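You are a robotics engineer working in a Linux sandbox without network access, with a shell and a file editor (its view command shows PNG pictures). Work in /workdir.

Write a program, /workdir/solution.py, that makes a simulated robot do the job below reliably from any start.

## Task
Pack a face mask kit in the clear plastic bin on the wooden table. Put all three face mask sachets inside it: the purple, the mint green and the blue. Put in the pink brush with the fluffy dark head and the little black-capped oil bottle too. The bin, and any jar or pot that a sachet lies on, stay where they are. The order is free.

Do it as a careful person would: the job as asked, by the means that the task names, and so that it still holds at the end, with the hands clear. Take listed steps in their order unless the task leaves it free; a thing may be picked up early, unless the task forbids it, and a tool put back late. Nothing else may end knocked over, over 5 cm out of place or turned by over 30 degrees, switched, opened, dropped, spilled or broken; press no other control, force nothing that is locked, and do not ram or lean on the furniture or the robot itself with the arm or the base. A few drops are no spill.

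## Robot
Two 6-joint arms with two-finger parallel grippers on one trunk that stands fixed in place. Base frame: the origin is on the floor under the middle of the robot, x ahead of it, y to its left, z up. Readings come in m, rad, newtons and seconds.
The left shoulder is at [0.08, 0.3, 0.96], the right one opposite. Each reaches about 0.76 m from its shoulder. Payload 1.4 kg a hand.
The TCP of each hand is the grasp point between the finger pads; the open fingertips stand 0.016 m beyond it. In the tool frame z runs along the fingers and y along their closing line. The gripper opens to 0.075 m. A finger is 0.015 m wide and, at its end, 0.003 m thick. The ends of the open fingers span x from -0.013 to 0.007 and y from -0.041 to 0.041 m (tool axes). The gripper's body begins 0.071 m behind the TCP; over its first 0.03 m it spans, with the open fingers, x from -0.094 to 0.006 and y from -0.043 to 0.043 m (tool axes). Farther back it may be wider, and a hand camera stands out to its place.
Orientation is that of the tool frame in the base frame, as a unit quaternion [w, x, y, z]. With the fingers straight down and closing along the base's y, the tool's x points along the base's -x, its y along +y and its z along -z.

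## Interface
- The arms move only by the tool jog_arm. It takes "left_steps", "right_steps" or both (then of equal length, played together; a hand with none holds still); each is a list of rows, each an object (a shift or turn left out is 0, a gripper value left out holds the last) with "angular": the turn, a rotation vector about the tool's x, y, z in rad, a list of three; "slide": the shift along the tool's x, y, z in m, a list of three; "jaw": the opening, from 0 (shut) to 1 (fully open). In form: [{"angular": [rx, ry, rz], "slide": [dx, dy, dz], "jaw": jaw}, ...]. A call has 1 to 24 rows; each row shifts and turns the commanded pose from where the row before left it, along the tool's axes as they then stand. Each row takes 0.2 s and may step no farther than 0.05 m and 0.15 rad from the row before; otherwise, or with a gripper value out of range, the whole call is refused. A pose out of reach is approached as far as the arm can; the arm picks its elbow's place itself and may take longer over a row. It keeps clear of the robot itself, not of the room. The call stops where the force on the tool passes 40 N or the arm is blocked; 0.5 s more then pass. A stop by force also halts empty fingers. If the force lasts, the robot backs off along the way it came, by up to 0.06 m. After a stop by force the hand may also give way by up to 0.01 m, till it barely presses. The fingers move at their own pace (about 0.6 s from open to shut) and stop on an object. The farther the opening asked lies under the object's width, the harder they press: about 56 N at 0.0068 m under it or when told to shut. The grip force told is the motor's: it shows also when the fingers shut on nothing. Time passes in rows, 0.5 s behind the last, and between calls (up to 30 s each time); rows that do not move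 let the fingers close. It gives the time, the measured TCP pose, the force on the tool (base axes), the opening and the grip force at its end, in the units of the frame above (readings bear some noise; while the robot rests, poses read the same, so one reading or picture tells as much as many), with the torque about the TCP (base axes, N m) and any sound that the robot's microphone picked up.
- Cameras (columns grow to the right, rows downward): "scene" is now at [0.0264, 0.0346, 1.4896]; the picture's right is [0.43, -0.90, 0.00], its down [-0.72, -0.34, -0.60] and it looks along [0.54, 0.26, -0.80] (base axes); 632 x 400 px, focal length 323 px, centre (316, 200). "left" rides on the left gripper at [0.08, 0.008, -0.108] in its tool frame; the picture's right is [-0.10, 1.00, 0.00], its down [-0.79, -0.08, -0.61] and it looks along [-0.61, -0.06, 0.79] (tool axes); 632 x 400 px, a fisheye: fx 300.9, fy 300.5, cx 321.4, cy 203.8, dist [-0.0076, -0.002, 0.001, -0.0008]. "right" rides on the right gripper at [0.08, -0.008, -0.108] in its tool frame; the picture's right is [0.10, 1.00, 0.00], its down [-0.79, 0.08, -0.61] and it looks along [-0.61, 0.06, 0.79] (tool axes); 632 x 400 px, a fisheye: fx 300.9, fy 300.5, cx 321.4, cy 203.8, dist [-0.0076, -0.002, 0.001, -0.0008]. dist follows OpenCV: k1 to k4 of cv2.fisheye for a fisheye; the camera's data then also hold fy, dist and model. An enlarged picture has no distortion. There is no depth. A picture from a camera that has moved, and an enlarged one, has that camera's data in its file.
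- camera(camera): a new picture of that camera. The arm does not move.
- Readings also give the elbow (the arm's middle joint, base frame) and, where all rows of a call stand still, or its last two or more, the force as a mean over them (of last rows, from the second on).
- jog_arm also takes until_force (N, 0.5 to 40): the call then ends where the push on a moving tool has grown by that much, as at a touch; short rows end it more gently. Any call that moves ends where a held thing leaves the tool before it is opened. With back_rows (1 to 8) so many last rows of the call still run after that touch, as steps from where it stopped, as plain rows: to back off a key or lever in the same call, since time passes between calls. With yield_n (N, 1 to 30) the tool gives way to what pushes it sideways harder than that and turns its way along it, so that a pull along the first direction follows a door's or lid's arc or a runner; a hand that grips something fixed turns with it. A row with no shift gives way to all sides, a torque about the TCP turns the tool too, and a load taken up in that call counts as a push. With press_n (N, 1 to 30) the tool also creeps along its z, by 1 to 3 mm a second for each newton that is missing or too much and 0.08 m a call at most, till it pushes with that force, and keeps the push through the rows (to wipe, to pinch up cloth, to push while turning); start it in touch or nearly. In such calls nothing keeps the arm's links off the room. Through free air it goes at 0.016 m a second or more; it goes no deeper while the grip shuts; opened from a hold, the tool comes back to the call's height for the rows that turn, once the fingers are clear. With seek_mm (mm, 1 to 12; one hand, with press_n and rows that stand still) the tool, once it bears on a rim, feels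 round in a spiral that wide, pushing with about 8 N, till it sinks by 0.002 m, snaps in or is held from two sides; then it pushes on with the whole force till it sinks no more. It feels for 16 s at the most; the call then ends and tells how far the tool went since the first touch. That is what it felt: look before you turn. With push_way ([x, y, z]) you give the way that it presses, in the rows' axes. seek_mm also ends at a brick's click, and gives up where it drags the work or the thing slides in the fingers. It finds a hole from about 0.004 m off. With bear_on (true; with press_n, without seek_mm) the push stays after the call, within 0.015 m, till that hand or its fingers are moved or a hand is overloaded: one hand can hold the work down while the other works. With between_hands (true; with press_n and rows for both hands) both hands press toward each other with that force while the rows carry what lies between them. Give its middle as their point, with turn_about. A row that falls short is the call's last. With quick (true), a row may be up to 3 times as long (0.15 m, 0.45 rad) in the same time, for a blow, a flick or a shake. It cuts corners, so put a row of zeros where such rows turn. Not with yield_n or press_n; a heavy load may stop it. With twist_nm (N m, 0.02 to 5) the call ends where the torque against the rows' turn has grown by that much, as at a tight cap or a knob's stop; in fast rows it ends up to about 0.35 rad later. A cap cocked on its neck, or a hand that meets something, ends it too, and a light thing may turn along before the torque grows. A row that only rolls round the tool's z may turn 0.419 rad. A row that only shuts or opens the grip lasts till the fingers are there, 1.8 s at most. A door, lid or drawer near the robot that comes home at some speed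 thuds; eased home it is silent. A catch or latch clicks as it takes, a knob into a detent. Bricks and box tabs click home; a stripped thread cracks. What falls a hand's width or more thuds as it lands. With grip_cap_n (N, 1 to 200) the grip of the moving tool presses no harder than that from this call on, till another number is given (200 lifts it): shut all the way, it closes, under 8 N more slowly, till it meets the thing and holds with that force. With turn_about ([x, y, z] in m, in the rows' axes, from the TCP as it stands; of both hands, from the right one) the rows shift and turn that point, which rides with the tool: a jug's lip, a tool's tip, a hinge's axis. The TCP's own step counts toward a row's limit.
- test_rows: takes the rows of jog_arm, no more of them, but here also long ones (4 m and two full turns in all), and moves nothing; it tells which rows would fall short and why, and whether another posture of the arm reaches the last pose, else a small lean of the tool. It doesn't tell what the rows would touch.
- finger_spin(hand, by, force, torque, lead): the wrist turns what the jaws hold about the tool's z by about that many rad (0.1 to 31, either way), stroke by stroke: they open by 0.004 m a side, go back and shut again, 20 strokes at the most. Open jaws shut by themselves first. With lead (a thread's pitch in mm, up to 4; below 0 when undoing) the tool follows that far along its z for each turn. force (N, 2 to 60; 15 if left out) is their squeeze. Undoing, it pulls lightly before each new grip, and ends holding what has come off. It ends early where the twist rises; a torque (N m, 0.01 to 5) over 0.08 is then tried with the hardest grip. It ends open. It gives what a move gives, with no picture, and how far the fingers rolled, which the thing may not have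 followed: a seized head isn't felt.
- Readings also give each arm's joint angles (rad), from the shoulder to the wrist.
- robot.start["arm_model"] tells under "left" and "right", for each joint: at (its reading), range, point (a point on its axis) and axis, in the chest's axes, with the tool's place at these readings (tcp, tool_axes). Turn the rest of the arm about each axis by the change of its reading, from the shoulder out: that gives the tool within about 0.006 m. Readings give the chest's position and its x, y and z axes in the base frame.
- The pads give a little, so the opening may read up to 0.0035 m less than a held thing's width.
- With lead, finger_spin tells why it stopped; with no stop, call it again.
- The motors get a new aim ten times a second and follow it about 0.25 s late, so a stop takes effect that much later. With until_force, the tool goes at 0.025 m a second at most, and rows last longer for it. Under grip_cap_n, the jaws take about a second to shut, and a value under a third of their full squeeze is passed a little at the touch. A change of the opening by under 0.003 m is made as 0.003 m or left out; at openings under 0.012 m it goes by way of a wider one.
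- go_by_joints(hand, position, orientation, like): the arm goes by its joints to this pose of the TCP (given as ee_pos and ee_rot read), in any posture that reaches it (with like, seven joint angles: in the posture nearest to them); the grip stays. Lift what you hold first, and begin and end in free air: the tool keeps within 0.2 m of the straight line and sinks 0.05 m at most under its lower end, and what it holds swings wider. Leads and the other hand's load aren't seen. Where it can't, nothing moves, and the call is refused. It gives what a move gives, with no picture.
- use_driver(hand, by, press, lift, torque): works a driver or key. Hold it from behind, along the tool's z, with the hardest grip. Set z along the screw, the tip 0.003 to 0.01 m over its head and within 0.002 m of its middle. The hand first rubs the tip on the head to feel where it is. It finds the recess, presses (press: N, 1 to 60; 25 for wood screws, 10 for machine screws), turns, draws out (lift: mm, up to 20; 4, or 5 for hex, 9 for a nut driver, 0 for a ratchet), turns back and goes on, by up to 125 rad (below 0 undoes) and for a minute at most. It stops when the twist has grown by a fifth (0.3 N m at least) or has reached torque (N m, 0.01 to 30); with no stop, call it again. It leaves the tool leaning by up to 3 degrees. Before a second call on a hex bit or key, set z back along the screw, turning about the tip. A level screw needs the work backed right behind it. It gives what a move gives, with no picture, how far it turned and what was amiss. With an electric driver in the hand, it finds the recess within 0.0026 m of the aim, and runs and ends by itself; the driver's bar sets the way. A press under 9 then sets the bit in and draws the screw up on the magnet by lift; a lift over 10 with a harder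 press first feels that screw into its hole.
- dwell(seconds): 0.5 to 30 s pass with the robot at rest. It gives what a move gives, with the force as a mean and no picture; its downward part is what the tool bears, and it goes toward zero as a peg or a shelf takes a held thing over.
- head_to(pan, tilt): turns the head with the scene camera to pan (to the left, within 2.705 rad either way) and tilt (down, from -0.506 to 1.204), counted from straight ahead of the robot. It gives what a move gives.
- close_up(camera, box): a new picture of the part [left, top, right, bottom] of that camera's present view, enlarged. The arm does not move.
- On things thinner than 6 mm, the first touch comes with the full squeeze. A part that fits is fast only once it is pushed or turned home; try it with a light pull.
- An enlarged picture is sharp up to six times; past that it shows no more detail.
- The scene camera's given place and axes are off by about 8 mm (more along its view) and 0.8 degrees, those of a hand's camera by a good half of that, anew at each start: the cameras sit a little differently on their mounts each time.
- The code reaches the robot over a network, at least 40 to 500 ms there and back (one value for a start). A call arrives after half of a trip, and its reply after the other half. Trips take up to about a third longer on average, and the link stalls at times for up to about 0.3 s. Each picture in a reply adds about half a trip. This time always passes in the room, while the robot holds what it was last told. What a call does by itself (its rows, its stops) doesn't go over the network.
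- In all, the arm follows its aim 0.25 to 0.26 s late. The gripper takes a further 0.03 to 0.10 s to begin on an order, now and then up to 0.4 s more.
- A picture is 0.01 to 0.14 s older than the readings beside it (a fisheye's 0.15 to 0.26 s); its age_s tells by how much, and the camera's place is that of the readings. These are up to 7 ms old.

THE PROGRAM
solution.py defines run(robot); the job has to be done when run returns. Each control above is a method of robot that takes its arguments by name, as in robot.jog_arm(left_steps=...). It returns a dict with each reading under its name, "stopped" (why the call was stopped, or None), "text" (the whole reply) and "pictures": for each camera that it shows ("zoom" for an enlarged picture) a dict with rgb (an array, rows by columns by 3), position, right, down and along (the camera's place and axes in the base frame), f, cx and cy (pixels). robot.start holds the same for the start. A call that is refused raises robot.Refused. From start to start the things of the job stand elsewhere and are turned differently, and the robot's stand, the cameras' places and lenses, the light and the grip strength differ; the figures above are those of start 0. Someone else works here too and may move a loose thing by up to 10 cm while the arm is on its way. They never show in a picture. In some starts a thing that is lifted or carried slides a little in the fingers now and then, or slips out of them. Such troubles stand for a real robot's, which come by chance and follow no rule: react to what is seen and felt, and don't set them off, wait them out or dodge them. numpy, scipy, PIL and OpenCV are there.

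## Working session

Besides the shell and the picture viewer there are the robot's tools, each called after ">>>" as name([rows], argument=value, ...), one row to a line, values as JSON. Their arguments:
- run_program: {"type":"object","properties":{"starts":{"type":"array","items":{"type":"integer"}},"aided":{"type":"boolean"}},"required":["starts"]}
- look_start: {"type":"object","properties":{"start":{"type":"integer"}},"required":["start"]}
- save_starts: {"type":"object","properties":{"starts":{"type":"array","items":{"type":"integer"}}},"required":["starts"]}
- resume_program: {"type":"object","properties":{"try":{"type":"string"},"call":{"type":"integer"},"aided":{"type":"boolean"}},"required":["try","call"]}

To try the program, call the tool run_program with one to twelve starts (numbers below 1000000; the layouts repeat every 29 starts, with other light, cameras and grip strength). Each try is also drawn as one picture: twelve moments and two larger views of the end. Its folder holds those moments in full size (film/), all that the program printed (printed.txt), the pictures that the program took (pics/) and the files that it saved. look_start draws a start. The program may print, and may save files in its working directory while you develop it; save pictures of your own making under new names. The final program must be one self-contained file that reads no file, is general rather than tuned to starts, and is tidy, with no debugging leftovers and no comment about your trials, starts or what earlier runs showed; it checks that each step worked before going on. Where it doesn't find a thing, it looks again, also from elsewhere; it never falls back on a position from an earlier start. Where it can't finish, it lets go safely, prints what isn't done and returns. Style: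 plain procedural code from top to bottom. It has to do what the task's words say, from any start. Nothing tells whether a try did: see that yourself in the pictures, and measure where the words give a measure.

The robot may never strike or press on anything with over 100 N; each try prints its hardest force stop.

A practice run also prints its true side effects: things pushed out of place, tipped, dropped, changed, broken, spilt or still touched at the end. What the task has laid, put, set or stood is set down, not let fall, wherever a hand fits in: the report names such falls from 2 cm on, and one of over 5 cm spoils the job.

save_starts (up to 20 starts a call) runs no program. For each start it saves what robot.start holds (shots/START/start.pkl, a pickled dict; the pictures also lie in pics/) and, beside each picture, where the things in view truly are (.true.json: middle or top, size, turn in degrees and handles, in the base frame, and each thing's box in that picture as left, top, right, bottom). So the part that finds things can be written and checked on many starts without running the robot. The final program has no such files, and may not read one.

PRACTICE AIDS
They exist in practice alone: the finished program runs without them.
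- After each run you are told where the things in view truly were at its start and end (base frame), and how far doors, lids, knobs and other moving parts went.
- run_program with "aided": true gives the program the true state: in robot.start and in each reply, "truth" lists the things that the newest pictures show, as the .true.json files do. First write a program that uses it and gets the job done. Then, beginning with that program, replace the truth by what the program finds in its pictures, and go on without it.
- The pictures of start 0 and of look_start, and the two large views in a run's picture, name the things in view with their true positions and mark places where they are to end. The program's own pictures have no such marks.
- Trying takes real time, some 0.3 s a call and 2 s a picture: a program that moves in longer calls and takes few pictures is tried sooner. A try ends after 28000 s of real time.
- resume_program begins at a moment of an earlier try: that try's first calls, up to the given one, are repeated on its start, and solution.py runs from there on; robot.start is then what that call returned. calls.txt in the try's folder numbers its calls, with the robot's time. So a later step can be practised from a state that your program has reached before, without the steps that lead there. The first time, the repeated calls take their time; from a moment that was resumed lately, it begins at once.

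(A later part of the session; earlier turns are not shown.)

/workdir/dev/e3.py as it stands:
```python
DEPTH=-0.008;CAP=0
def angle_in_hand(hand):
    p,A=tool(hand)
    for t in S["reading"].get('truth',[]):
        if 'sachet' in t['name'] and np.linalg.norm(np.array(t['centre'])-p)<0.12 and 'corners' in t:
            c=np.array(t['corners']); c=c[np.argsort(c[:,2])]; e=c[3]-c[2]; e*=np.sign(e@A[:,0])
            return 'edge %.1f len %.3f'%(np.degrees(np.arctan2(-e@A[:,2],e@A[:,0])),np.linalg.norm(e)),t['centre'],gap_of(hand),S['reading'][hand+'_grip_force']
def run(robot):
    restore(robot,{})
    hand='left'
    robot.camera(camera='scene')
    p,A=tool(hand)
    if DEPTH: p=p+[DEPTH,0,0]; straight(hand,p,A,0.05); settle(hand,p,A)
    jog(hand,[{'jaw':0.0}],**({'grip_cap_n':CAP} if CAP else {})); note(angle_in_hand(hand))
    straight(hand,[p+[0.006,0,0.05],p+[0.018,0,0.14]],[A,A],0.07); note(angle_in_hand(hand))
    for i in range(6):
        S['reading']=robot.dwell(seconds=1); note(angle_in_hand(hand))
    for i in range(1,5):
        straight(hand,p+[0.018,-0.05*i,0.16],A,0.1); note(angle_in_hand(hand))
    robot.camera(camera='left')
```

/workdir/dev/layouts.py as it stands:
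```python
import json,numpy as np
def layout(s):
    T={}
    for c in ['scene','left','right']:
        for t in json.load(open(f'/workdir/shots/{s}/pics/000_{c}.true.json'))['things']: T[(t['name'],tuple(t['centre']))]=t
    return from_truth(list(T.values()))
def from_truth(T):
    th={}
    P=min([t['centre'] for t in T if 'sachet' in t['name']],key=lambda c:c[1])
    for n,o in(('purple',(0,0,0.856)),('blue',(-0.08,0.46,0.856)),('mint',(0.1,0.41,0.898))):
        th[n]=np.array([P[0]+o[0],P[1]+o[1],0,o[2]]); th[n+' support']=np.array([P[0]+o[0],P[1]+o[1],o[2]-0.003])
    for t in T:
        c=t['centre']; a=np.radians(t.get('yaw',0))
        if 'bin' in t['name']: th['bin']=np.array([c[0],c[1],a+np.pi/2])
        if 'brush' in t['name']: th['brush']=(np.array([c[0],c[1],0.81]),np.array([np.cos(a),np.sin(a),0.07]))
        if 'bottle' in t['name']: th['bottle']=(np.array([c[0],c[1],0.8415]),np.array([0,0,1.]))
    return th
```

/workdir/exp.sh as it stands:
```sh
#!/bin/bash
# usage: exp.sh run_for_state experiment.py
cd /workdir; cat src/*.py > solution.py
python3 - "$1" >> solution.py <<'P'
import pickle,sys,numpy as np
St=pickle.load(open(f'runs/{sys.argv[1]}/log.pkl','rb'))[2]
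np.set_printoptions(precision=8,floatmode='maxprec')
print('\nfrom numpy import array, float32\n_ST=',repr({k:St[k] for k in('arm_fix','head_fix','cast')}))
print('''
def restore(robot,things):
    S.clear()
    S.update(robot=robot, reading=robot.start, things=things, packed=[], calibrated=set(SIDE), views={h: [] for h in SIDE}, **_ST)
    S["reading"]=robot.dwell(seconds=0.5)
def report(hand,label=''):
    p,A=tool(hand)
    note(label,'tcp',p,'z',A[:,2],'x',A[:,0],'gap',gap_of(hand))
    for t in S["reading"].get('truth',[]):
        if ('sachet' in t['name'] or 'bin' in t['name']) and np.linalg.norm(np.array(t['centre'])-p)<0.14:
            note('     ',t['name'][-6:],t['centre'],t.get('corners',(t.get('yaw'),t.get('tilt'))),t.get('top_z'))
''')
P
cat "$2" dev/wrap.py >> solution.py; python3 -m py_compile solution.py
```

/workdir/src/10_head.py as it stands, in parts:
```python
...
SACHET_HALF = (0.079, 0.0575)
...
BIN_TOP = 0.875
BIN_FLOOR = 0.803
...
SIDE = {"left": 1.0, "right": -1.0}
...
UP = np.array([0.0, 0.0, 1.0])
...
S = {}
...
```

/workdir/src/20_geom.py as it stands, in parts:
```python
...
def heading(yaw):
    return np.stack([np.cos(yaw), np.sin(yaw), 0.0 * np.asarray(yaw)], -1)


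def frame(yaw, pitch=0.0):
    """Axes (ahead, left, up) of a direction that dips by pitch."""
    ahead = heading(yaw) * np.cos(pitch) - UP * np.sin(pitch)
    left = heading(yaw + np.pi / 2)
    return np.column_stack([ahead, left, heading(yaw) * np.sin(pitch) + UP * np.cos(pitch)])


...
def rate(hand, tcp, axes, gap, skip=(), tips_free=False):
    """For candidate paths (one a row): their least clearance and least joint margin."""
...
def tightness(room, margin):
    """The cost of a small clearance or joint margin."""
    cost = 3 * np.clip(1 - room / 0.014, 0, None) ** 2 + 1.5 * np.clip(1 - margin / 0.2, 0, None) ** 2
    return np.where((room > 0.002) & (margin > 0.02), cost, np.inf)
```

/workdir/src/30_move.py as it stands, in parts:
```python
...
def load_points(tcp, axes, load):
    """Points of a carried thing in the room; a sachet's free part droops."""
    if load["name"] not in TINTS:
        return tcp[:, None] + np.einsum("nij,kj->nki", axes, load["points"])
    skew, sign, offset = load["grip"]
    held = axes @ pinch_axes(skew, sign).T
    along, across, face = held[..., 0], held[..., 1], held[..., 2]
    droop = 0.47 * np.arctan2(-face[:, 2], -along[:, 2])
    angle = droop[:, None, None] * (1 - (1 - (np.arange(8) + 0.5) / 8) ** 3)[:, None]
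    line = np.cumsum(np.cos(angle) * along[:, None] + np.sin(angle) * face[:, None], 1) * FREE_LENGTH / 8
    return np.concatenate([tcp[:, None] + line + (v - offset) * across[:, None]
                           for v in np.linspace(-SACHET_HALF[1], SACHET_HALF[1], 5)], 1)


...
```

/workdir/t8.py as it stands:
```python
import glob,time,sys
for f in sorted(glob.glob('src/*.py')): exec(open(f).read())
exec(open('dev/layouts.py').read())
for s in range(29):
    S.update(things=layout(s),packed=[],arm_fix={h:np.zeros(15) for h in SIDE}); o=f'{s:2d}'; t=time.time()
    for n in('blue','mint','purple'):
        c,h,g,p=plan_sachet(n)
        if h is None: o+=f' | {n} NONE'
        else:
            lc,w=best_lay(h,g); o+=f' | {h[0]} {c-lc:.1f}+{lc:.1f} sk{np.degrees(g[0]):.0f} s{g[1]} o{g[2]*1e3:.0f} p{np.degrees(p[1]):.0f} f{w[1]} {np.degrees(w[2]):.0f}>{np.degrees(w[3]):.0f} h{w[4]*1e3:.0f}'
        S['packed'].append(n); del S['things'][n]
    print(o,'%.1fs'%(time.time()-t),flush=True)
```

>>> resume_program(try="007_start0", call=70, aided=true)

```text
start 0: the program ran to its end; ended at 174 s after 15 calls; force stops 0; side effects: mask blueberry is still touched; picture: runs/010_start0/film.png
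truly, at the start (base frame, m): face mask sachet middle [0.61, -0.019, 0.855], turned -90.0 degrees; clear organiser bin middle [0.47, 0.169, 0.837], turned -68.0 degrees; face mask sachet middle [0.71, 0.391, 0.897], turned -90.0 degrees; face mask sachet middle [0.53, 0.441, 0.855], turned -90.0 degrees; makeup brush middle [0.394, 0.561, 0.816], turned 80.0 degrees; oil dropper bottle middle [0.42, 0.011, 0.84], turned -90.0 degrees; face cream jar middle [0.53, 0.441, 0.825], turned -90.0 degrees; lid middle [0.42, 0.011, 0.874], turned -90.0 degrees; cotton bud pot middle [0.71, 0.391, 0.847], turned -90.0 degrees; clay mask jar middle [0.61, -0.019, 0.825], turned -90.0 degrees
truly, at the end (base frame, m): face mask sachet middle [0.61, -0.019, 0.855], turned -90.0 degrees; clear organiser bin middle [0.47, 0.169, 0.837], turned -68.0 degrees; face mask sachet middle [0.71, 0.391, 0.897], turned -90.0 degrees; face mask sachet middle [0.52, 0.239, 0.971]; makeup brush middle [0.394, 0.561, 0.816], turned 80.0 degrees; oil dropper bottle middle [0.42, 0.011, 0.84], turned -90.0 degrees; lid middle [0.42, 0.011, 0.874], turned -90.0 degrees; cotton bud pot middle [0.71, 0.391, 0.847], turned -90.0 degrees; clay mask jar middle [0.61, -0.019, 0.825], turned -90.0 degrees
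```

```bash
cd /workdir && (echo "DEPTH=0.012;CAP=0"; cat dev/e3.tmpl) > dev/e3.py; ./exp.sh 007_start0 dev/e3.py
```

```text
(no output)
```

>>> resume_program(try="007_start0", call=70, aided=true)

```text
start 0: the program ran to its end; ended at 173 s after 16 calls; force stops 0; side effects: mask blueberry is still touched; picture: runs/011_start0/film.png
truly, at the start (base frame, m): face mask sachet middle [0.61, -0.019, 0.855], turned -90.0 degrees; clear organiser bin middle [0.47, 0.169, 0.837], turned -68.0 degrees; face mask sachet middle [0.71, 0.391, 0.897], turned -90.0 degrees; face mask sachet middle [0.53, 0.441, 0.855], turned -90.0 degrees; makeup brush middle [0.394, 0.561, 0.816], turned 80.0 degrees; oil dropper bottle middle [0.42, 0.011, 0.84], turned -90.0 degrees; face cream jar middle [0.53, 0.441, 0.825], turned -90.0 degrees; lid middle [0.42, 0.011, 0.874], turned -90.0 degrees; cotton bud pot middle [0.71, 0.391, 0.847], turned -90.0 degrees; clay mask jar middle [0.61, -0.019, 0.825], turned -90.0 degrees
truly, at the end (base frame, m): face mask sachet middle [0.61, -0.019, 0.855], turned -90.0 degrees; clear organiser bin middle [0.47, 0.169, 0.837], turned -68.0 degrees; face mask sachet middle [0.71, 0.391, 0.897], turned -90.0 degrees; face mask sachet middle [0.508, 0.251, 0.97]; makeup brush middle [0.394, 0.561, 0.816], turned 80.0 degrees; oil dropper bottle middle [0.42, 0.011, 0.84], turned -90.0 degrees; lid middle [0.529, 0.441, 0.848], turned -90.0 degrees; lid middle [0.42, 0.011, 0.874], turned -90.0 degrees; cotton bud pot middle [0.71, 0.391, 0.847], turned -90.0 degrees; clay mask jar middle [0.61, -0.019, 0.825], turned -90.0 degrees
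```

```bash
cd /workdir && (echo "DEPTH=-0.008;CAP=0"; cat dev/e3.tmpl) > dev/e3.py; ./exp.sh 007_start0 dev/e3.py
```

```text
(no output)
```

>>> resume_program(try="007_start0", call=70, aided=true)

```text
start 0: the program ran to its end; ended at 173 s after 17 calls; force stops 0; side effects: mask blueberry is still touched; picture: runs/012_start0/film.png
truly, at the start (base frame, m): face mask sachet middle [0.61, -0.019, 0.855], turned -90.0 degrees; clear organiser bin middle [0.47, 0.169, 0.837], turned -68.0 degrees; face mask sachet middle [0.71, 0.391, 0.897], turned -90.0 degrees; face mask sachet middle [0.53, 0.441, 0.855], turned -90.0 degrees; makeup brush middle [0.394, 0.561, 0.816], turned 80.0 degrees; oil dropper bottle middle [0.42, 0.011, 0.84], turned -90.0 degrees; face cream jar middle [0.53, 0.441, 0.825], turned -90.0 degrees; lid middle [0.42, 0.011, 0.874], turned -90.0 degrees; cotton bud pot middle [0.71, 0.391, 0.847], turned -90.0 degrees; clay mask jar middle [0.61, -0.019, 0.825], turned -90.0 degrees
truly, at the end (base frame, m): face mask sachet middle [0.61, -0.019, 0.855], turned -90.0 degrees; clear organiser bin middle [0.47, 0.169, 0.837], turned -68.0 degrees; face mask sachet middle [0.71, 0.391, 0.897], turned -90.0 degrees; face mask sachet middle [0.499, 0.244, 0.953]; makeup brush middle [0.394, 0.561, 0.816], turned 80.0 degrees; oil dropper bottle middle [0.42, 0.011, 0.84], turned -90.0 degrees; lid middle [0.42, 0.011, 0.874], turned -90.0 degrees; cotton bud pot middle [0.71, 0.391, 0.847], turned -90.0 degrees; clay mask jar middle [0.61, -0.019, 0.825], turned -90.0 degrees
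```

```bash
cd /workdir && for r in 010 011 012; do echo $r; grep -v ^cpu runs/${r}_start0/log.txt | cut -c1-260; done
```

```text
010
('edge 16.3 len 0.113', [0.531, 0.441, 0.855], 0.0018, 16.2)
('edge 14.5 len 0.113', [0.523, 0.438, 0.94], 0.0016, 16.3)
('edge 15.6 len 0.113', [0.524, 0.44, 0.94], 0.0016, 17.0)
('edge 16.7 len 0.113', [0.524, 0.441, 0.941], 0.0016, 16.7)
('edge 16.2 len 0.113', [0.523, 0.44, 0.941], 0.0016, 16.3)
('edge 19.4 len 0.113', [0.521, 0.445, 0.941], 0.0016, 16.8)
('edge 17.3 len 0.114', [0.52, 0.442, 0.941], 0.0016, 16.6)
('edge 15.8 len 0.114', [0.52, 0.44, 0.942], 0.0016, 16.8)
('edge 14.8 len 0.114', [0.522, 0.391, 0.979], 0.0016, 17.0)
('edge 14.6 len 0.113', [0.519, 0.339, 0.969], 0.0016, 16.7)
('edge 15.3 len 0.113', [0.523, 0.291, 0.974], 0.0016, 17.1)
('edge 15.2 len 0.113', [0.517, 0.24, 0.969], 0.0016, 16.8)
011
('edge 16.4 len 0.113', [0.532, 0.441, 0.856], 0.0014, 55.7)
('edge 24.9 len 0.113', [0.523, 0.446, 0.942], 0.0011, 55.8)
('edge 32.3 len 0.113', [0.504, 0.447, 0.937], 0.0009, 55.9)
('edge 34.6 len 0.113', [0.505, 0.449, 0.939], 0.0009, 56.6)
('edge 36.3 len 0.112', [0.504, 0.45, 0.939], 0.0009, 56.1)
('edge 37.6 len 0.113', [0.504, 0.45, 0.939], 0.0009, 56.0)
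('edge 38.1 len 0.114', [0.505, 0.451, 0.94], 0.0009, 56.1)
('edge 36.5 len 0.114', [0.516, 0.454, 0.944], 0.0009, 56.3)
('edge 36.1 len 0.115', [0.516, 0.403, 0.978], 0.0009, 56.0)
('edge 36.2 len 0.114', [0.509, 0.349, 0.97], 0.0009, 56.4)
('edge 36.2 len 0.114', [0.512, 0.3, 0.973], 0.0009, 56.1)
('edge 36.0 len 0.114', [0.51, 0.251, 0.97], 0.0009, 56.2)
012
('edge 16.5 len 0.113', [0.531, 0.441, 0.854], 0.0014, 55.6)
('edge 17.0 len 0.113', [0.5, 0.443, 0.929], 0.0014, 56.0)
('edge 18.3 len 0.113', [0.499, 0.443, 0.929], 0.0014, 56.6)
('edge 19.9 len 0.113', [0.499, 0.444, 0.929], 0.0014, 56.1)
('edge 19.4 len 0.113', [0.499, 0.444, 0.93], 0.0014, 55.9)
('edge 16.4 len 0.113', [0.497, 0.442, 0.93], 0.0012, 56.0)
('edge 14.4 len 0.113', [0.497, 0.441, 0.93], 0.0013, 56.2)
('edge 14.0 len 0.113', [0.497, 0.441, 0.93], 0.0013, 55.8)
('edge 14.7 len 0.112', [0.498, 0.394, 0.961], 0.0011, 56.1)
('edge 16.0 len 0.113', [0.498, 0.342, 0.954], 0.0014, 55.7)
('edge 14.9 len 0.113', [0.499, 0.29, 0.954], 0.0014, 56.0)
('edge 14.2 len 0.112', [0.499, 0.243, 0.953], 0.0013, 55.9)
```

```bash
cd /workdir && (echo "DEPTH=0;CAP=8"; cat dev/e3.tmpl) > dev/e3.py; ./exp.sh 007_start0 dev/e3.py
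```

```text
(no output)
```

>>> resume_program(try="007_start0", call=70, aided=true)

```text
start 0: the program ran to its end; ended at 174 s after 15 calls; force stops 0; side effects: mask blueberry is still touched; picture: runs/013_start0/film.png
truly, at the start (base frame, m): face mask sachet middle [0.61, -0.019, 0.855], turned -90.0 degrees; clear organiser bin middle [0.47, 0.169, 0.837], turned -68.0 degrees; face mask sachet middle [0.71, 0.391, 0.897], turned -90.0 degrees; face mask sachet middle [0.53, 0.441, 0.855], turned -90.0 degrees; makeup brush middle [0.394, 0.561, 0.816], turned 80.0 degrees; oil dropper bottle middle [0.42, 0.011, 0.84], turned -90.0 degrees; face cream jar middle [0.53, 0.441, 0.825], turned -90.0 degrees; lid middle [0.42, 0.011, 0.874], turned -90.0 degrees; cotton bud pot middle [0.71, 0.391, 0.847], turned -90.0 degrees; clay mask jar middle [0.61, -0.019, 0.825], turned -90.0 degrees
truly, at the end (base frame, m): face mask sachet middle [0.61, -0.019, 0.855], turned -90.0 degrees; clear organiser bin middle [0.47, 0.169, 0.837], turned -68.0 degrees; face mask sachet middle [0.71, 0.391, 0.897], turned -90.0 degrees; face mask sachet middle [0.522, 0.238, 0.972]; makeup brush middle [0.394, 0.561, 0.816], turned 80.0 degrees; oil dropper bottle middle [0.42, 0.011, 0.84], turned -90.0 degrees; lid middle [0.42, 0.011, 0.874], turned -90.0 degrees; cotton bud pot middle [0.71, 0.391, 0.847], turned -90.0 degrees; clay mask jar middle [0.61, -0.019, 0.825], turned -90.0 degrees
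```

```bash
cd /workdir && (echo "DEPTH=0;CAP=4"; cat dev/e3.tmpl) > dev/e3.py; ./exp.sh 007_start0 dev/e3.py
```

```text
(no output)
```

>>> resume_program(try="007_start0", call=70, aided=true)

```text
start 0: the program ran to its end; ended at 173 s after 15 calls; force stops 0; side effects: mask blueberry is still touched; picture: runs/014_start0/film.png
truly, at the start (base frame, m): face mask sachet middle [0.61, -0.019, 0.855], turned -90.0 degrees; clear organiser bin middle [0.47, 0.169, 0.837], turned -68.0 degrees; face mask sachet middle [0.71, 0.391, 0.897], turned -90.0 degrees; face mask sachet middle [0.53, 0.441, 0.855], turned -90.0 degrees; makeup brush middle [0.394, 0.561, 0.816], turned 80.0 degrees; oil dropper bottle middle [0.42, 0.011, 0.84], turned -90.0 degrees; face cream jar middle [0.53, 0.441, 0.825], turned -90.0 degrees; lid middle [0.42, 0.011, 0.874], turned -90.0 degrees; cotton bud pot middle [0.71, 0.391, 0.847], turned -90.0 degrees; clay mask jar middle [0.61, -0.019, 0.825], turned -90.0 degrees
truly, at the end (base frame, m): face mask sachet middle [0.61, -0.019, 0.855], turned -90.0 degrees; clear organiser bin middle [0.47, 0.169, 0.837], turned -68.0 degrees; face mask sachet middle [0.71, 0.391, 0.897], turned -90.0 degrees; face mask sachet middle [0.524, 0.241, 0.973]; makeup brush middle [0.394, 0.561, 0.816], turned 80.0 degrees; oil dropper bottle middle [0.42, 0.011, 0.84], turned -90.0 degrees; lid middle [0.42, 0.011, 0.874], turned -90.0 degrees; cotton bud pot middle [0.71, 0.391, 0.847], turned -90.0 degrees; clay mask jar middle [0.61, -0.019, 0.825], turned -90.0 degrees
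```

```bash
cd /workdir && (echo "DEPTH=0.012;CAP=8"; cat dev/e3.tmpl) > dev/e3.py; ./exp.sh 007_start0 dev/e3.py
```

```text
(no output)
```

>>> resume_program(try="007_start0", call=70, aided=true)

```text
start 0: the program ran to its end; ended at 174 s after 16 calls; force stops 0; side effects: mask blueberry is still touched; picture: runs/015_start0/film.png
truly, at the start (base frame, m): face mask sachet middle [0.61, -0.019, 0.855], turned -90.0 degrees; clear organiser bin middle [0.47, 0.169, 0.837], turned -68.0 degrees; face mask sachet middle [0.71, 0.391, 0.897], turned -90.0 degrees; face mask sachet middle [0.53, 0.441, 0.855], turned -90.0 degrees; makeup brush middle [0.394, 0.561, 0.816], turned 80.0 degrees; oil dropper bottle middle [0.42, 0.011, 0.84], turned -90.0 degrees; face cream jar middle [0.53, 0.441, 0.825], turned -90.0 degrees; lid middle [0.42, 0.011, 0.874], turned -90.0 degrees; cotton bud pot middle [0.71, 0.391, 0.847], turned -90.0 degrees; clay mask jar middle [0.61, -0.019, 0.825], turned -90.0 degrees
truly, at the end (base frame, m): face mask sachet middle [0.61, -0.019, 0.855], turned -90.0 degrees; clear organiser bin middle [0.47, 0.169, 0.837], turned -68.0 degrees; face mask sachet middle [0.71, 0.391, 0.897], turned -90.0 degrees; face mask sachet middle [0.526, 0.237, 0.971]; makeup brush middle [0.394, 0.561, 0.816], turned 80.0 degrees; oil dropper bottle middle [0.42, 0.011, 0.84], turned -90.0 degrees; lid middle [0.529, 0.441, 0.848], turned -90.0 degrees; lid middle [0.42, 0.011, 0.874], turned -90.0 degrees; cotton bud pot middle [0.71, 0.391, 0.847], turned -90.0 degrees; clay mask jar middle [0.61, -0.019, 0.825], turned -90.0 degrees
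```

```bash
cd /workdir && for r in 013 014 015; do echo $r; grep -v ^cpu runs/${r}_start0/log.txt | cut -c1-260; done
```

```text
013
('edge 16.5 len 0.113', [0.531, 0.441, 0.855], 0.0012, 55.5)
('edge 16.3 len 0.113', [0.523, 0.441, 0.94], 0.0019, 8.9)
('edge 16.0 len 0.113', [0.523, 0.441, 0.941], 0.0019, 9.1)
('edge 15.8 len 0.113', [0.523, 0.44, 0.941], 0.0019, 9.3)
('edge 14.9 len 0.113', [0.523, 0.439, 0.941], 0.0019, 9.9)
('edge 14.1 len 0.113', [0.523, 0.438, 0.941], 0.0019, 9.4)
('edge 13.0 len 0.113', [0.523, 0.437, 0.941], 0.0019, 9.3)
('edge 12.5 len 0.113', [0.523, 0.436, 0.942], 0.0019, 9.7)
('edge 12.6 len 0.113', [0.526, 0.388, 0.978], 0.0019, 9.5)
('edge 13.3 len 0.114', [0.524, 0.337, 0.968], 0.0019, 9.4)
('edge 13.9 len 0.113', [0.524, 0.287, 0.973], 0.0019, 9.2)
('edge 13.7 len 0.113', [0.522, 0.238, 0.971], 0.0019, 8.9)
014
('edge 16.5 len 0.113', [0.531, 0.441, 0.855], 0.0012, 55.5)
('edge 15.9 len 0.113', [0.522, 0.441, 0.94], 0.002, 4.2)
('edge 16.1 len 0.113', [0.523, 0.441, 0.94], 0.002, 4.9)
('edge 16.1 len 0.113', [0.523, 0.441, 0.941], 0.002, 4.6)
('edge 16.1 len 0.113', [0.524, 0.441, 0.941], 0.002, 5.2)
('edge 16.1 len 0.113', [0.524, 0.441, 0.941], 0.002, 4.7)
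('edge 16.4 len 0.113', [0.524, 0.441, 0.941], 0.002, 4.6)
('edge 16.5 len 0.113', [0.524, 0.441, 0.941], 0.002, 5.0)
('edge 16.6 len 0.113', [0.526, 0.394, 0.979], 0.002, 4.8)
('edge 17.0 len 0.113', [0.522, 0.341, 0.967], 0.002, 4.7)
('edge 17.4 len 0.113', [0.525, 0.291, 0.972], 0.002, 4.5)
('edge 16.5 len 0.113', [0.523, 0.241, 0.972], 0.002, 4.2)
015
('edge 16.8 len 0.113', [0.532, 0.441, 0.855], 0.0012, 55.7)
('edge 16.5 len 0.113', [0.523, 0.441, 0.945], 0.0019, 9.3)
('edge 15.4 len 0.113', [0.523, 0.44, 0.945], 0.0019, 9.1)
('edge 14.9 len 0.113', [0.524, 0.438, 0.945], 0.0019, 9.1)
('edge 14.1 len 0.113', [0.524, 0.438, 0.945], 0.0019, 9.6)
('edge 14.2 len 0.113', [0.524, 0.438, 0.946], 0.0019, 9.5)
('edge 14.2 len 0.113', [0.525, 0.438, 0.946], 0.0019, 9.6)
('edge 14.2 len 0.112', [0.525, 0.438, 0.946], 0.0019, 9.7)
('edge 13.3 len 0.112', [0.529, 0.389, 0.979], 0.0019, 9.6)
('edge 13.3 len 0.113', [0.526, 0.336, 0.973], 0.0019, 9.4)
('edge 13.5 len 0.112', [0.528, 0.286, 0.975], 0.0019, 9.1)
('edge 13.0 len 0.113', [0.525, 0.237, 0.971], 0.0019, 9.3)
```

```bash
cd /workdir && cat > src/50_plan.py <<'E'
# ---------------------------------------------------------------- planning for sachets

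PINCH_DEPTH = 0.015      # from the sachet's edge to the TCP
PINCH_GAP = 0.034
RELEASE_GAP = 0.016
FREE_LENGTH = 2 * SACHET_HALF[0] - PINCH_DEPTH
DROOP = 0.6


def pinch_axes(skew, sign):
    """Tool axes in the frame (along, across, face) of the sachet's held end."""
    z = heading(skew)
    return np.column_stack([np.cross(sign * UP, z), sign * UP, z])


def hanging(pitch):
    """Points (ahead, up) along a sachet that hangs from a pinch of this pitch."""
    t = (np.arange(8) + 0.5) / 8
    angle = pitch + (np.pi / 2 - pitch) * DROOP * (1 - (1 - t) ** 3)
    return np.cumsum(np.column_stack([np.cos(angle), -np.sin(angle)]), 0) * FREE_LENGTH / 8


def pick_path(sachet, end, pitch, grip):
    """Tool poses: above, before the edge, at the pinch, peeling off, lifted."""
    skew, sign, offset = grip
    level = frame(sachet[2] + end)
    axes = frame(sachet[2] + end, pitch) @ pinch_axes(skew, sign)
    pinch = np.array([sachet[0], sachet[1], sachet[3]]) + level @ [PINCH_DEPTH - SACHET_HALF[0], offset, 0.002]
    back = -0.05 * level @ heading(skew / 2)
    lifted = 0.018 * level[:, 0] + (0.035 - hanging(pitch)[-1, 1]) * UP
    tcp = pinch + np.array([back + 0.085 * UP, back, 0 * back, 0.006 * level[:, 0] + 0.05 * UP, lifted])
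    return tcp, np.array([axes] * len(tcp))


def lay_path(end, flip, twist, first_pitch, last_pitch, height, grip):
    """Tool poses: over the bin, past the rim, far end on the floor, draping (3), drawn out.

    The hanging end passes the rim twisted, which leaves it more room at both sides.
    """
    skew, sign, offset = grip
    x, y, yaw = S["things"]["bin"]
    floor = BIN_FLOOR + 0.004 * (len(S["packed"]) + 0.5)
    tip = hanging(first_pitch)[-1]
    first = np.array([0.066 - tip[0], floor - tip[1]])
    last = np.array([-0.052 + 0.5 * (height - 0.035), floor + height])
    steps = [(0.035, twist, -tip[0], z - tip[1], first_pitch) for z in (BIN_TOP + 0.035, BIN_TOP - 0.022)]
    for t in (0.0, 1 / 3, 2 / 3, 1.0):
        u, z = first + (last - first) * [np.sin(t * np.pi / 2), t]
        steps.append((0.0, 0.0, u, z, first_pitch + (last_pitch - first_pitch) * t))
    steps.append((0.0, 0.0, last[0] - 0.006, last[1] + 0.06, last_pitch))
    held = np.diag([1.0, flip, flip]) @ pinch_axes(skew, sign)
    tcp = [[x, y, 0] + pivot * heading(yaw + end) + frame(yaw + end + turn) @ [u, flip * offset, z]
           for pivot, turn, u, z, _ in steps]
    return np.array(tcp), np.array([frame(yaw + end + turn, pitch) @ held for _, turn, _, _, pitch in steps])


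def best_lay(hand, grip):
    """The cheapest way to lay a sachet in this grip: its cost and its parameters."""
    ways = list(itertools.product((0, np.pi), (1, -1), (-0.45, 0.45), np.radians([35, 55]),
                                  np.radians([55, 66, 77]), (0.032, 0.044, 0.056)))
    tcp, axes = map(np.array, zip(*[lay_path(*way, grip) for way in ways]))
    cost = tightness(*rate(hand, tcp, axes, RELEASE_GAP, skip=S["packed"]))
    cost += [1.5 * (flip < 0) + 0.3 * (first < 0.7) + 40 * (height - 0.032) + 0.3 * abs(last - 1.15)
             for _, flip, _, first, last, height in ways]
    return cost.min(), ways[cost.argmin()]


def plan_sachet(name):
    """The hand, the grip and the way of picking with which a sachet is best taken and laid."""
    sachet = S["things"][name]
    grips = list(itertools.product(np.radians([-45, -30, -15, 0, 15, 30, 45]), (1, -1),
                                   (-0.03, -0.015, 0.0, 0.015, 0.03)))
    picks = list(itertools.product((0, np.pi), np.radians([13, 19, 25, 31, 37, 43])))
    tcp, axes = map(np.array, zip(*[pick_path(sachet, *pick, grip) for grip in grips for pick in picks]))
    effort = np.array([(skew / 0.7) ** 2 + 0.5 * (offset / 0.03) ** 2 + 1.2 * ((pitch - 0.22) / 0.4) ** 2
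                       for skew, _, offset in grips for _, pitch in picks])
    options = []
    for hand in SIDE:
        room, margin = rate(hand, tcp, axes, PINCH_GAP, skip=(name, name + " support"))
        cost = (tightness(room, margin) + effort).reshape(len(grips), -1)
        options += [(row.min(), hand, grip, picks[row.argmin()]) for grip, row in zip(grips, cost)]
    best = (np.inf, None, None, None)
    for cost, hand, grip, pick in sorted(options, key=lambda option: option[0]):
        if cost + 0.4 >= best[0]:
            break
        best = min(best, (cost + best_lay(hand, grip)[0], hand, grip, pick), key=lambda option: option[0])
    return best


E
sed -i 's/droop = 0.47 \*/droop = DROOP */' src/30_move.py
sed -i "s/f{w\[1\]} {np.degrees(w\[2\]):.0f}>{np.degrees(w\[3\]):.0f} h{w\[4\]\*1e3:.0f}/f{w[1]} t{w[2]} {np.degrees(w[3]):.0f}>{np.degrees(w[4]):.0f} h{w[5]*1e3:.0f}/" t8.py; time python3 t8.py
```

```text
 0 | l 0.3+0.5 sk-15 s1 o0 p19 f1 t-0.45 55>77 h44 | l 0.0+0.5 sk0 s1 o0 p13 f1 t-0.45 55>77 h44 | l 0.5+0.8 sk0 s1 o-15 p25 f1 t-0.45 55>77 h44 9.3s
 1 | l 1.1+0.6 sk30 s-1 o-15 p25 f1 t0.45 55>77 h44 | l 0.6+0.5 sk30 s-1 o0 p13 f1 t0.45 55>77 h44 | r 1.9+4.7 sk45 s-1 o-30 p19 f-1 t-0.45 35>66 h56 21.8s
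 2 | r 0.1+0.5 sk15 s-1 o0 p13 f1 t-0.45 55>77 h44 | l 0.0+0.5 sk0 s1 o0 p13 f1 t-0.45 55>77 h44 | r 0.5+2.3 sk0 s1 o-15 p25 f-1 t0.45 55>77 h44 9.6s
 3 | l 0.5+0.5 sk15 s-1 o0 p25 f1 t0.45 55>77 h44 | l 0.0+0.6 sk0 s-1 o0 p13 f1 t0.45 55>77 h44 | l 0.8+2.2 sk0 s1 o0 p19 f-1 t0.45 55>77 h44 10.5s
 4 | l 1.4+0.6 sk30 s-1 o-15 p25 f1 t0.45 55>77 h44 | l 0.6+0.5 sk30 s-1 o0 p13 f1 t0.45 55>77 h44 | r 0.9+1.4 sk0 s1 o0 p19 f1 t-0.45 35>55 h56 22.6s
 5 | l 0.2+0.5 sk0 s-1 o-15 p19 f1 t0.45 55>77 h44 | l 0.0+0.5 sk0 s-1 o0 p13 f1 t0.45 55>77 h44 | l 0.5+0.8 sk0 s1 o-15 p25 f1 t0.45 55>77 h44 10.7s
 6 | l 0.6+0.5 sk0 s1 o15 p25 f1 t-0.45 55>77 h44 | l 0.0+0.5 sk0 s1 o0 p13 f1 t-0.45 55>77 h44 | r 0.5+0.8 sk0 s1 o-15 p25 f1 t0.45 55>77 h44 11.0s
 7 | l 1.3+0.5 sk0 s1 o15 p31 f1 t-0.45 55>77 h44 | l 0.0+0.5 sk0 s1 o0 p13 f1 t-0.45 55>77 h44 | l 0.5+0.8 sk0 s1 o-15 p25 f1 t-0.45 55>77 h44 13.5s
 8 | l 0.2+0.5 sk0 s-1 o-15 p19 f1 t-0.45 55>77 h44 | l 0.0+0.5 sk0 s-1 o0 p13 f1 t-0.45 55>77 h44 | l 0.5+0.8 sk0 s1 o-15 p25 f1 t-0.45 55>77 h44 10.7s
 9 | l 0.2+0.5 sk0 s1 o15 p19 f1 t0.45 55>77 h44 | l 0.0+0.5 sk0 s-1 o0 p13 f1 t0.45 55>77 h44 | l 0.5+0.8 sk0 s1 o-15 p25 f1 t0.45 55>77 h44 9.4s
10 | l 0.5+0.6 sk0 s1 o15 p25 f1 t-0.45 55>77 h44 | l 0.1+0.5 sk-15 s1 o0 p13 f1 t-0.45 55>77 h44 | r 0.5+0.8 sk0 s1 o-15 p25 f1 t0.45 55>77 h44 15.2s
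11 | l 0.0+0.8 sk0 s-1 o0 p13 f1 t0.45 55>77 h44 | l 0.0+0.6 sk0 s-1 o0 p13 f1 t0.45 55>77 h44 | l 1.1+0.6 sk-15 s1 o-30 p25 f1 t-0.45 55>77 h44 11.6s
12 | l 1.4+0.5 sk15 s-1 o-15 p31 f1 t0.45 55>77 h44 | l 0.4+0.9 sk15 s-1 o15 p19 f1 t0.45 55>77 h44 | r 1.1+1.3 sk-15 s1 o-30 p25 f1 t-0.45 35>66 h44 24.8s
13 | l 0.6+0.9 sk-15 s1 o30 p13 f1 t-0.45 55>77 h44 | l 0.6+0.5 sk-30 s1 o0 p13 f1 t-0.45 55>77 h44 | r 2.8+4.7 sk45 s-1 o-15 p37 f-1 t0.45 35>55 h56 30.1s
14 | l 0.9+0.6 sk30 s-1 o0 p25 f1 t0.45 55>77 h44 | l 0.6+0.5 sk30 s-1 o0 p13 f1 t0.45 55>77 h44 | purple NONE 25.2s
15 | l 0.2+0.5 sk-15 s1 o0 p19 f1 t-0.45 55>77 h44 | l 0.1+0.5 sk15 s-1 o0 p13 f1 t0.45 55>77 h44 | l 1.1+3.9 sk-15 s1 o-30 p25 f-1 t0.45 55>77 h32 16.2s
16 | l 0.5+0.5 sk0 s-1 o-15 p25 f1 t0.45 55>77 h44 | l 0.0+0.5 sk0 s-1 o0 p13 f1 t0.45 55>77 h44 | r 0.5+0.8 sk0 s1 o-15 p25 f1 t-0.45 55>77 h44 11.7s
17 | l 1.7+0.6 sk-30 s1 o15 p25 f1 t-0.45 55>77 h44 | l 0.1+0.5 sk0 s1 o15 p13 f1 t-0.45 55>77 h44 | l 1.1+0.6 sk-15 s1 o-30 p25 f1 t-0.45 55>77 h44 15.6s
18 | l 0.3+0.5 sk-15 s1 o0 p19 f1 t-0.45 55>77 h44 | l 0.3+0.5 sk-15 s1 o15 p13 f1 t-0.45 55>77 h44 | l 1.1+0.6 sk-15 s1 o-30 p25 f1 t-0.45 55>77 h44 13.4s
19 | r 0.6+0.5 sk15 s-1 o-15 p25 f1 t0.45 55>77 h44 | l 0.0+1.3 sk0 s-1 o0 p13 f1 t-0.45 35>66 h56 | r 1.8+1.0 sk45 s-1 o-30 p13 f1 t-0.45 55>77 h56 28.9s
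20 | l 0.6+0.5 sk0 s1 o15 p25 f1 t-0.45 55>77 h44 | l 0.1+0.5 sk0 s1 o0 p13 f1 t-0.45 55>77 h44 | l 0.5+0.8 sk0 s1 o-15 p25 f1 t-0.45 55>77 h44 13.2s
21 | l 1.4+0.5 sk-15 s1 o30 p25 f1 t-0.45 55>77 h44 | l 0.2+0.5 sk-15 s1 o0 p19 f1 t-0.45 55>77 h44 | r 0.5+0.8 sk0 s1 o-15 p25 f1 t0.45 55>77 h44 17.4s
22 | l 0.3+0.5 sk0 s1 o15 p19 f1 t-0.45 55>77 h44 | l 0.1+0.5 sk0 s1 o0 p13 f1 t-0.45 55>77 h44 | l 0.5+0.8 sk0 s1 o-15 p25 f1 t-0.45 55>77 h44 11.9s
23 | l 0.6+0.5 sk15 s-1 o15 p25 f1 t0.45 55>77 h44 | l 0.1+0.5 sk15 s-1 o0 p13 f1 t0.45 55>77 h44 | l 1.1+2.1 sk-15 s1 o-30 p25 f-1 t0.45 55>77 h44 16.5s
24 | l 0.7+0.5 sk15 s-1 o0 p25 f1 t0.45 55>77 h44 | l 0.1+0.5 sk15 s-1 o0 p13 f1 t0.45 55>77 h44 | r 0.5+0.8 sk0 s1 o-15 p25 f1 t-0.45 55>77 h44 13.2s
25 | l 1.3+0.5 sk15 s-1 o-15 p31 f1 t0.45 55>77 h44 | l 0.1+0.5 sk15 s-1 o0 p13 f1 t0.45 55>77 h44 | r 1.9+1.0 sk45 s-1 o-30 p19 f1 t0.45 55>77 h56 15.4s
26 | l 0.6+0.7 sk15 s-1 o-15 p25 f1 t0.45 55>77 h44 | l 0.6+0.5 sk-15 s1 o0 p25 f1 t-0.45 55>77 h44 | purple NONE 19.9s
27 | l 0.9+0.6 sk30 s-1 o0 p25 f1 t0.45 55>77 h44 | l 0.6+0.5 sk-30 s1 o0 p13 f1 t-0.45 55>77 h44 | r 0.5+3.7 sk0 s1 o-15 p25 f-1 t-0.45 35>55 h56 30.4s
28 | l 0.2+0.5 sk0 s1 o15 p19 f1 t-0.45 55>77 h44 | l 0.1+0.5 sk0 s1 o15 p13 f1 t-0.45 55>77 h44 | l 0.5+0.8 sk0 s1 o-15 p25 f1 t-0.45 55>77 h44 10.6s
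real	7m52.135s
user	7m31.243s
sys	0m5.607s
```

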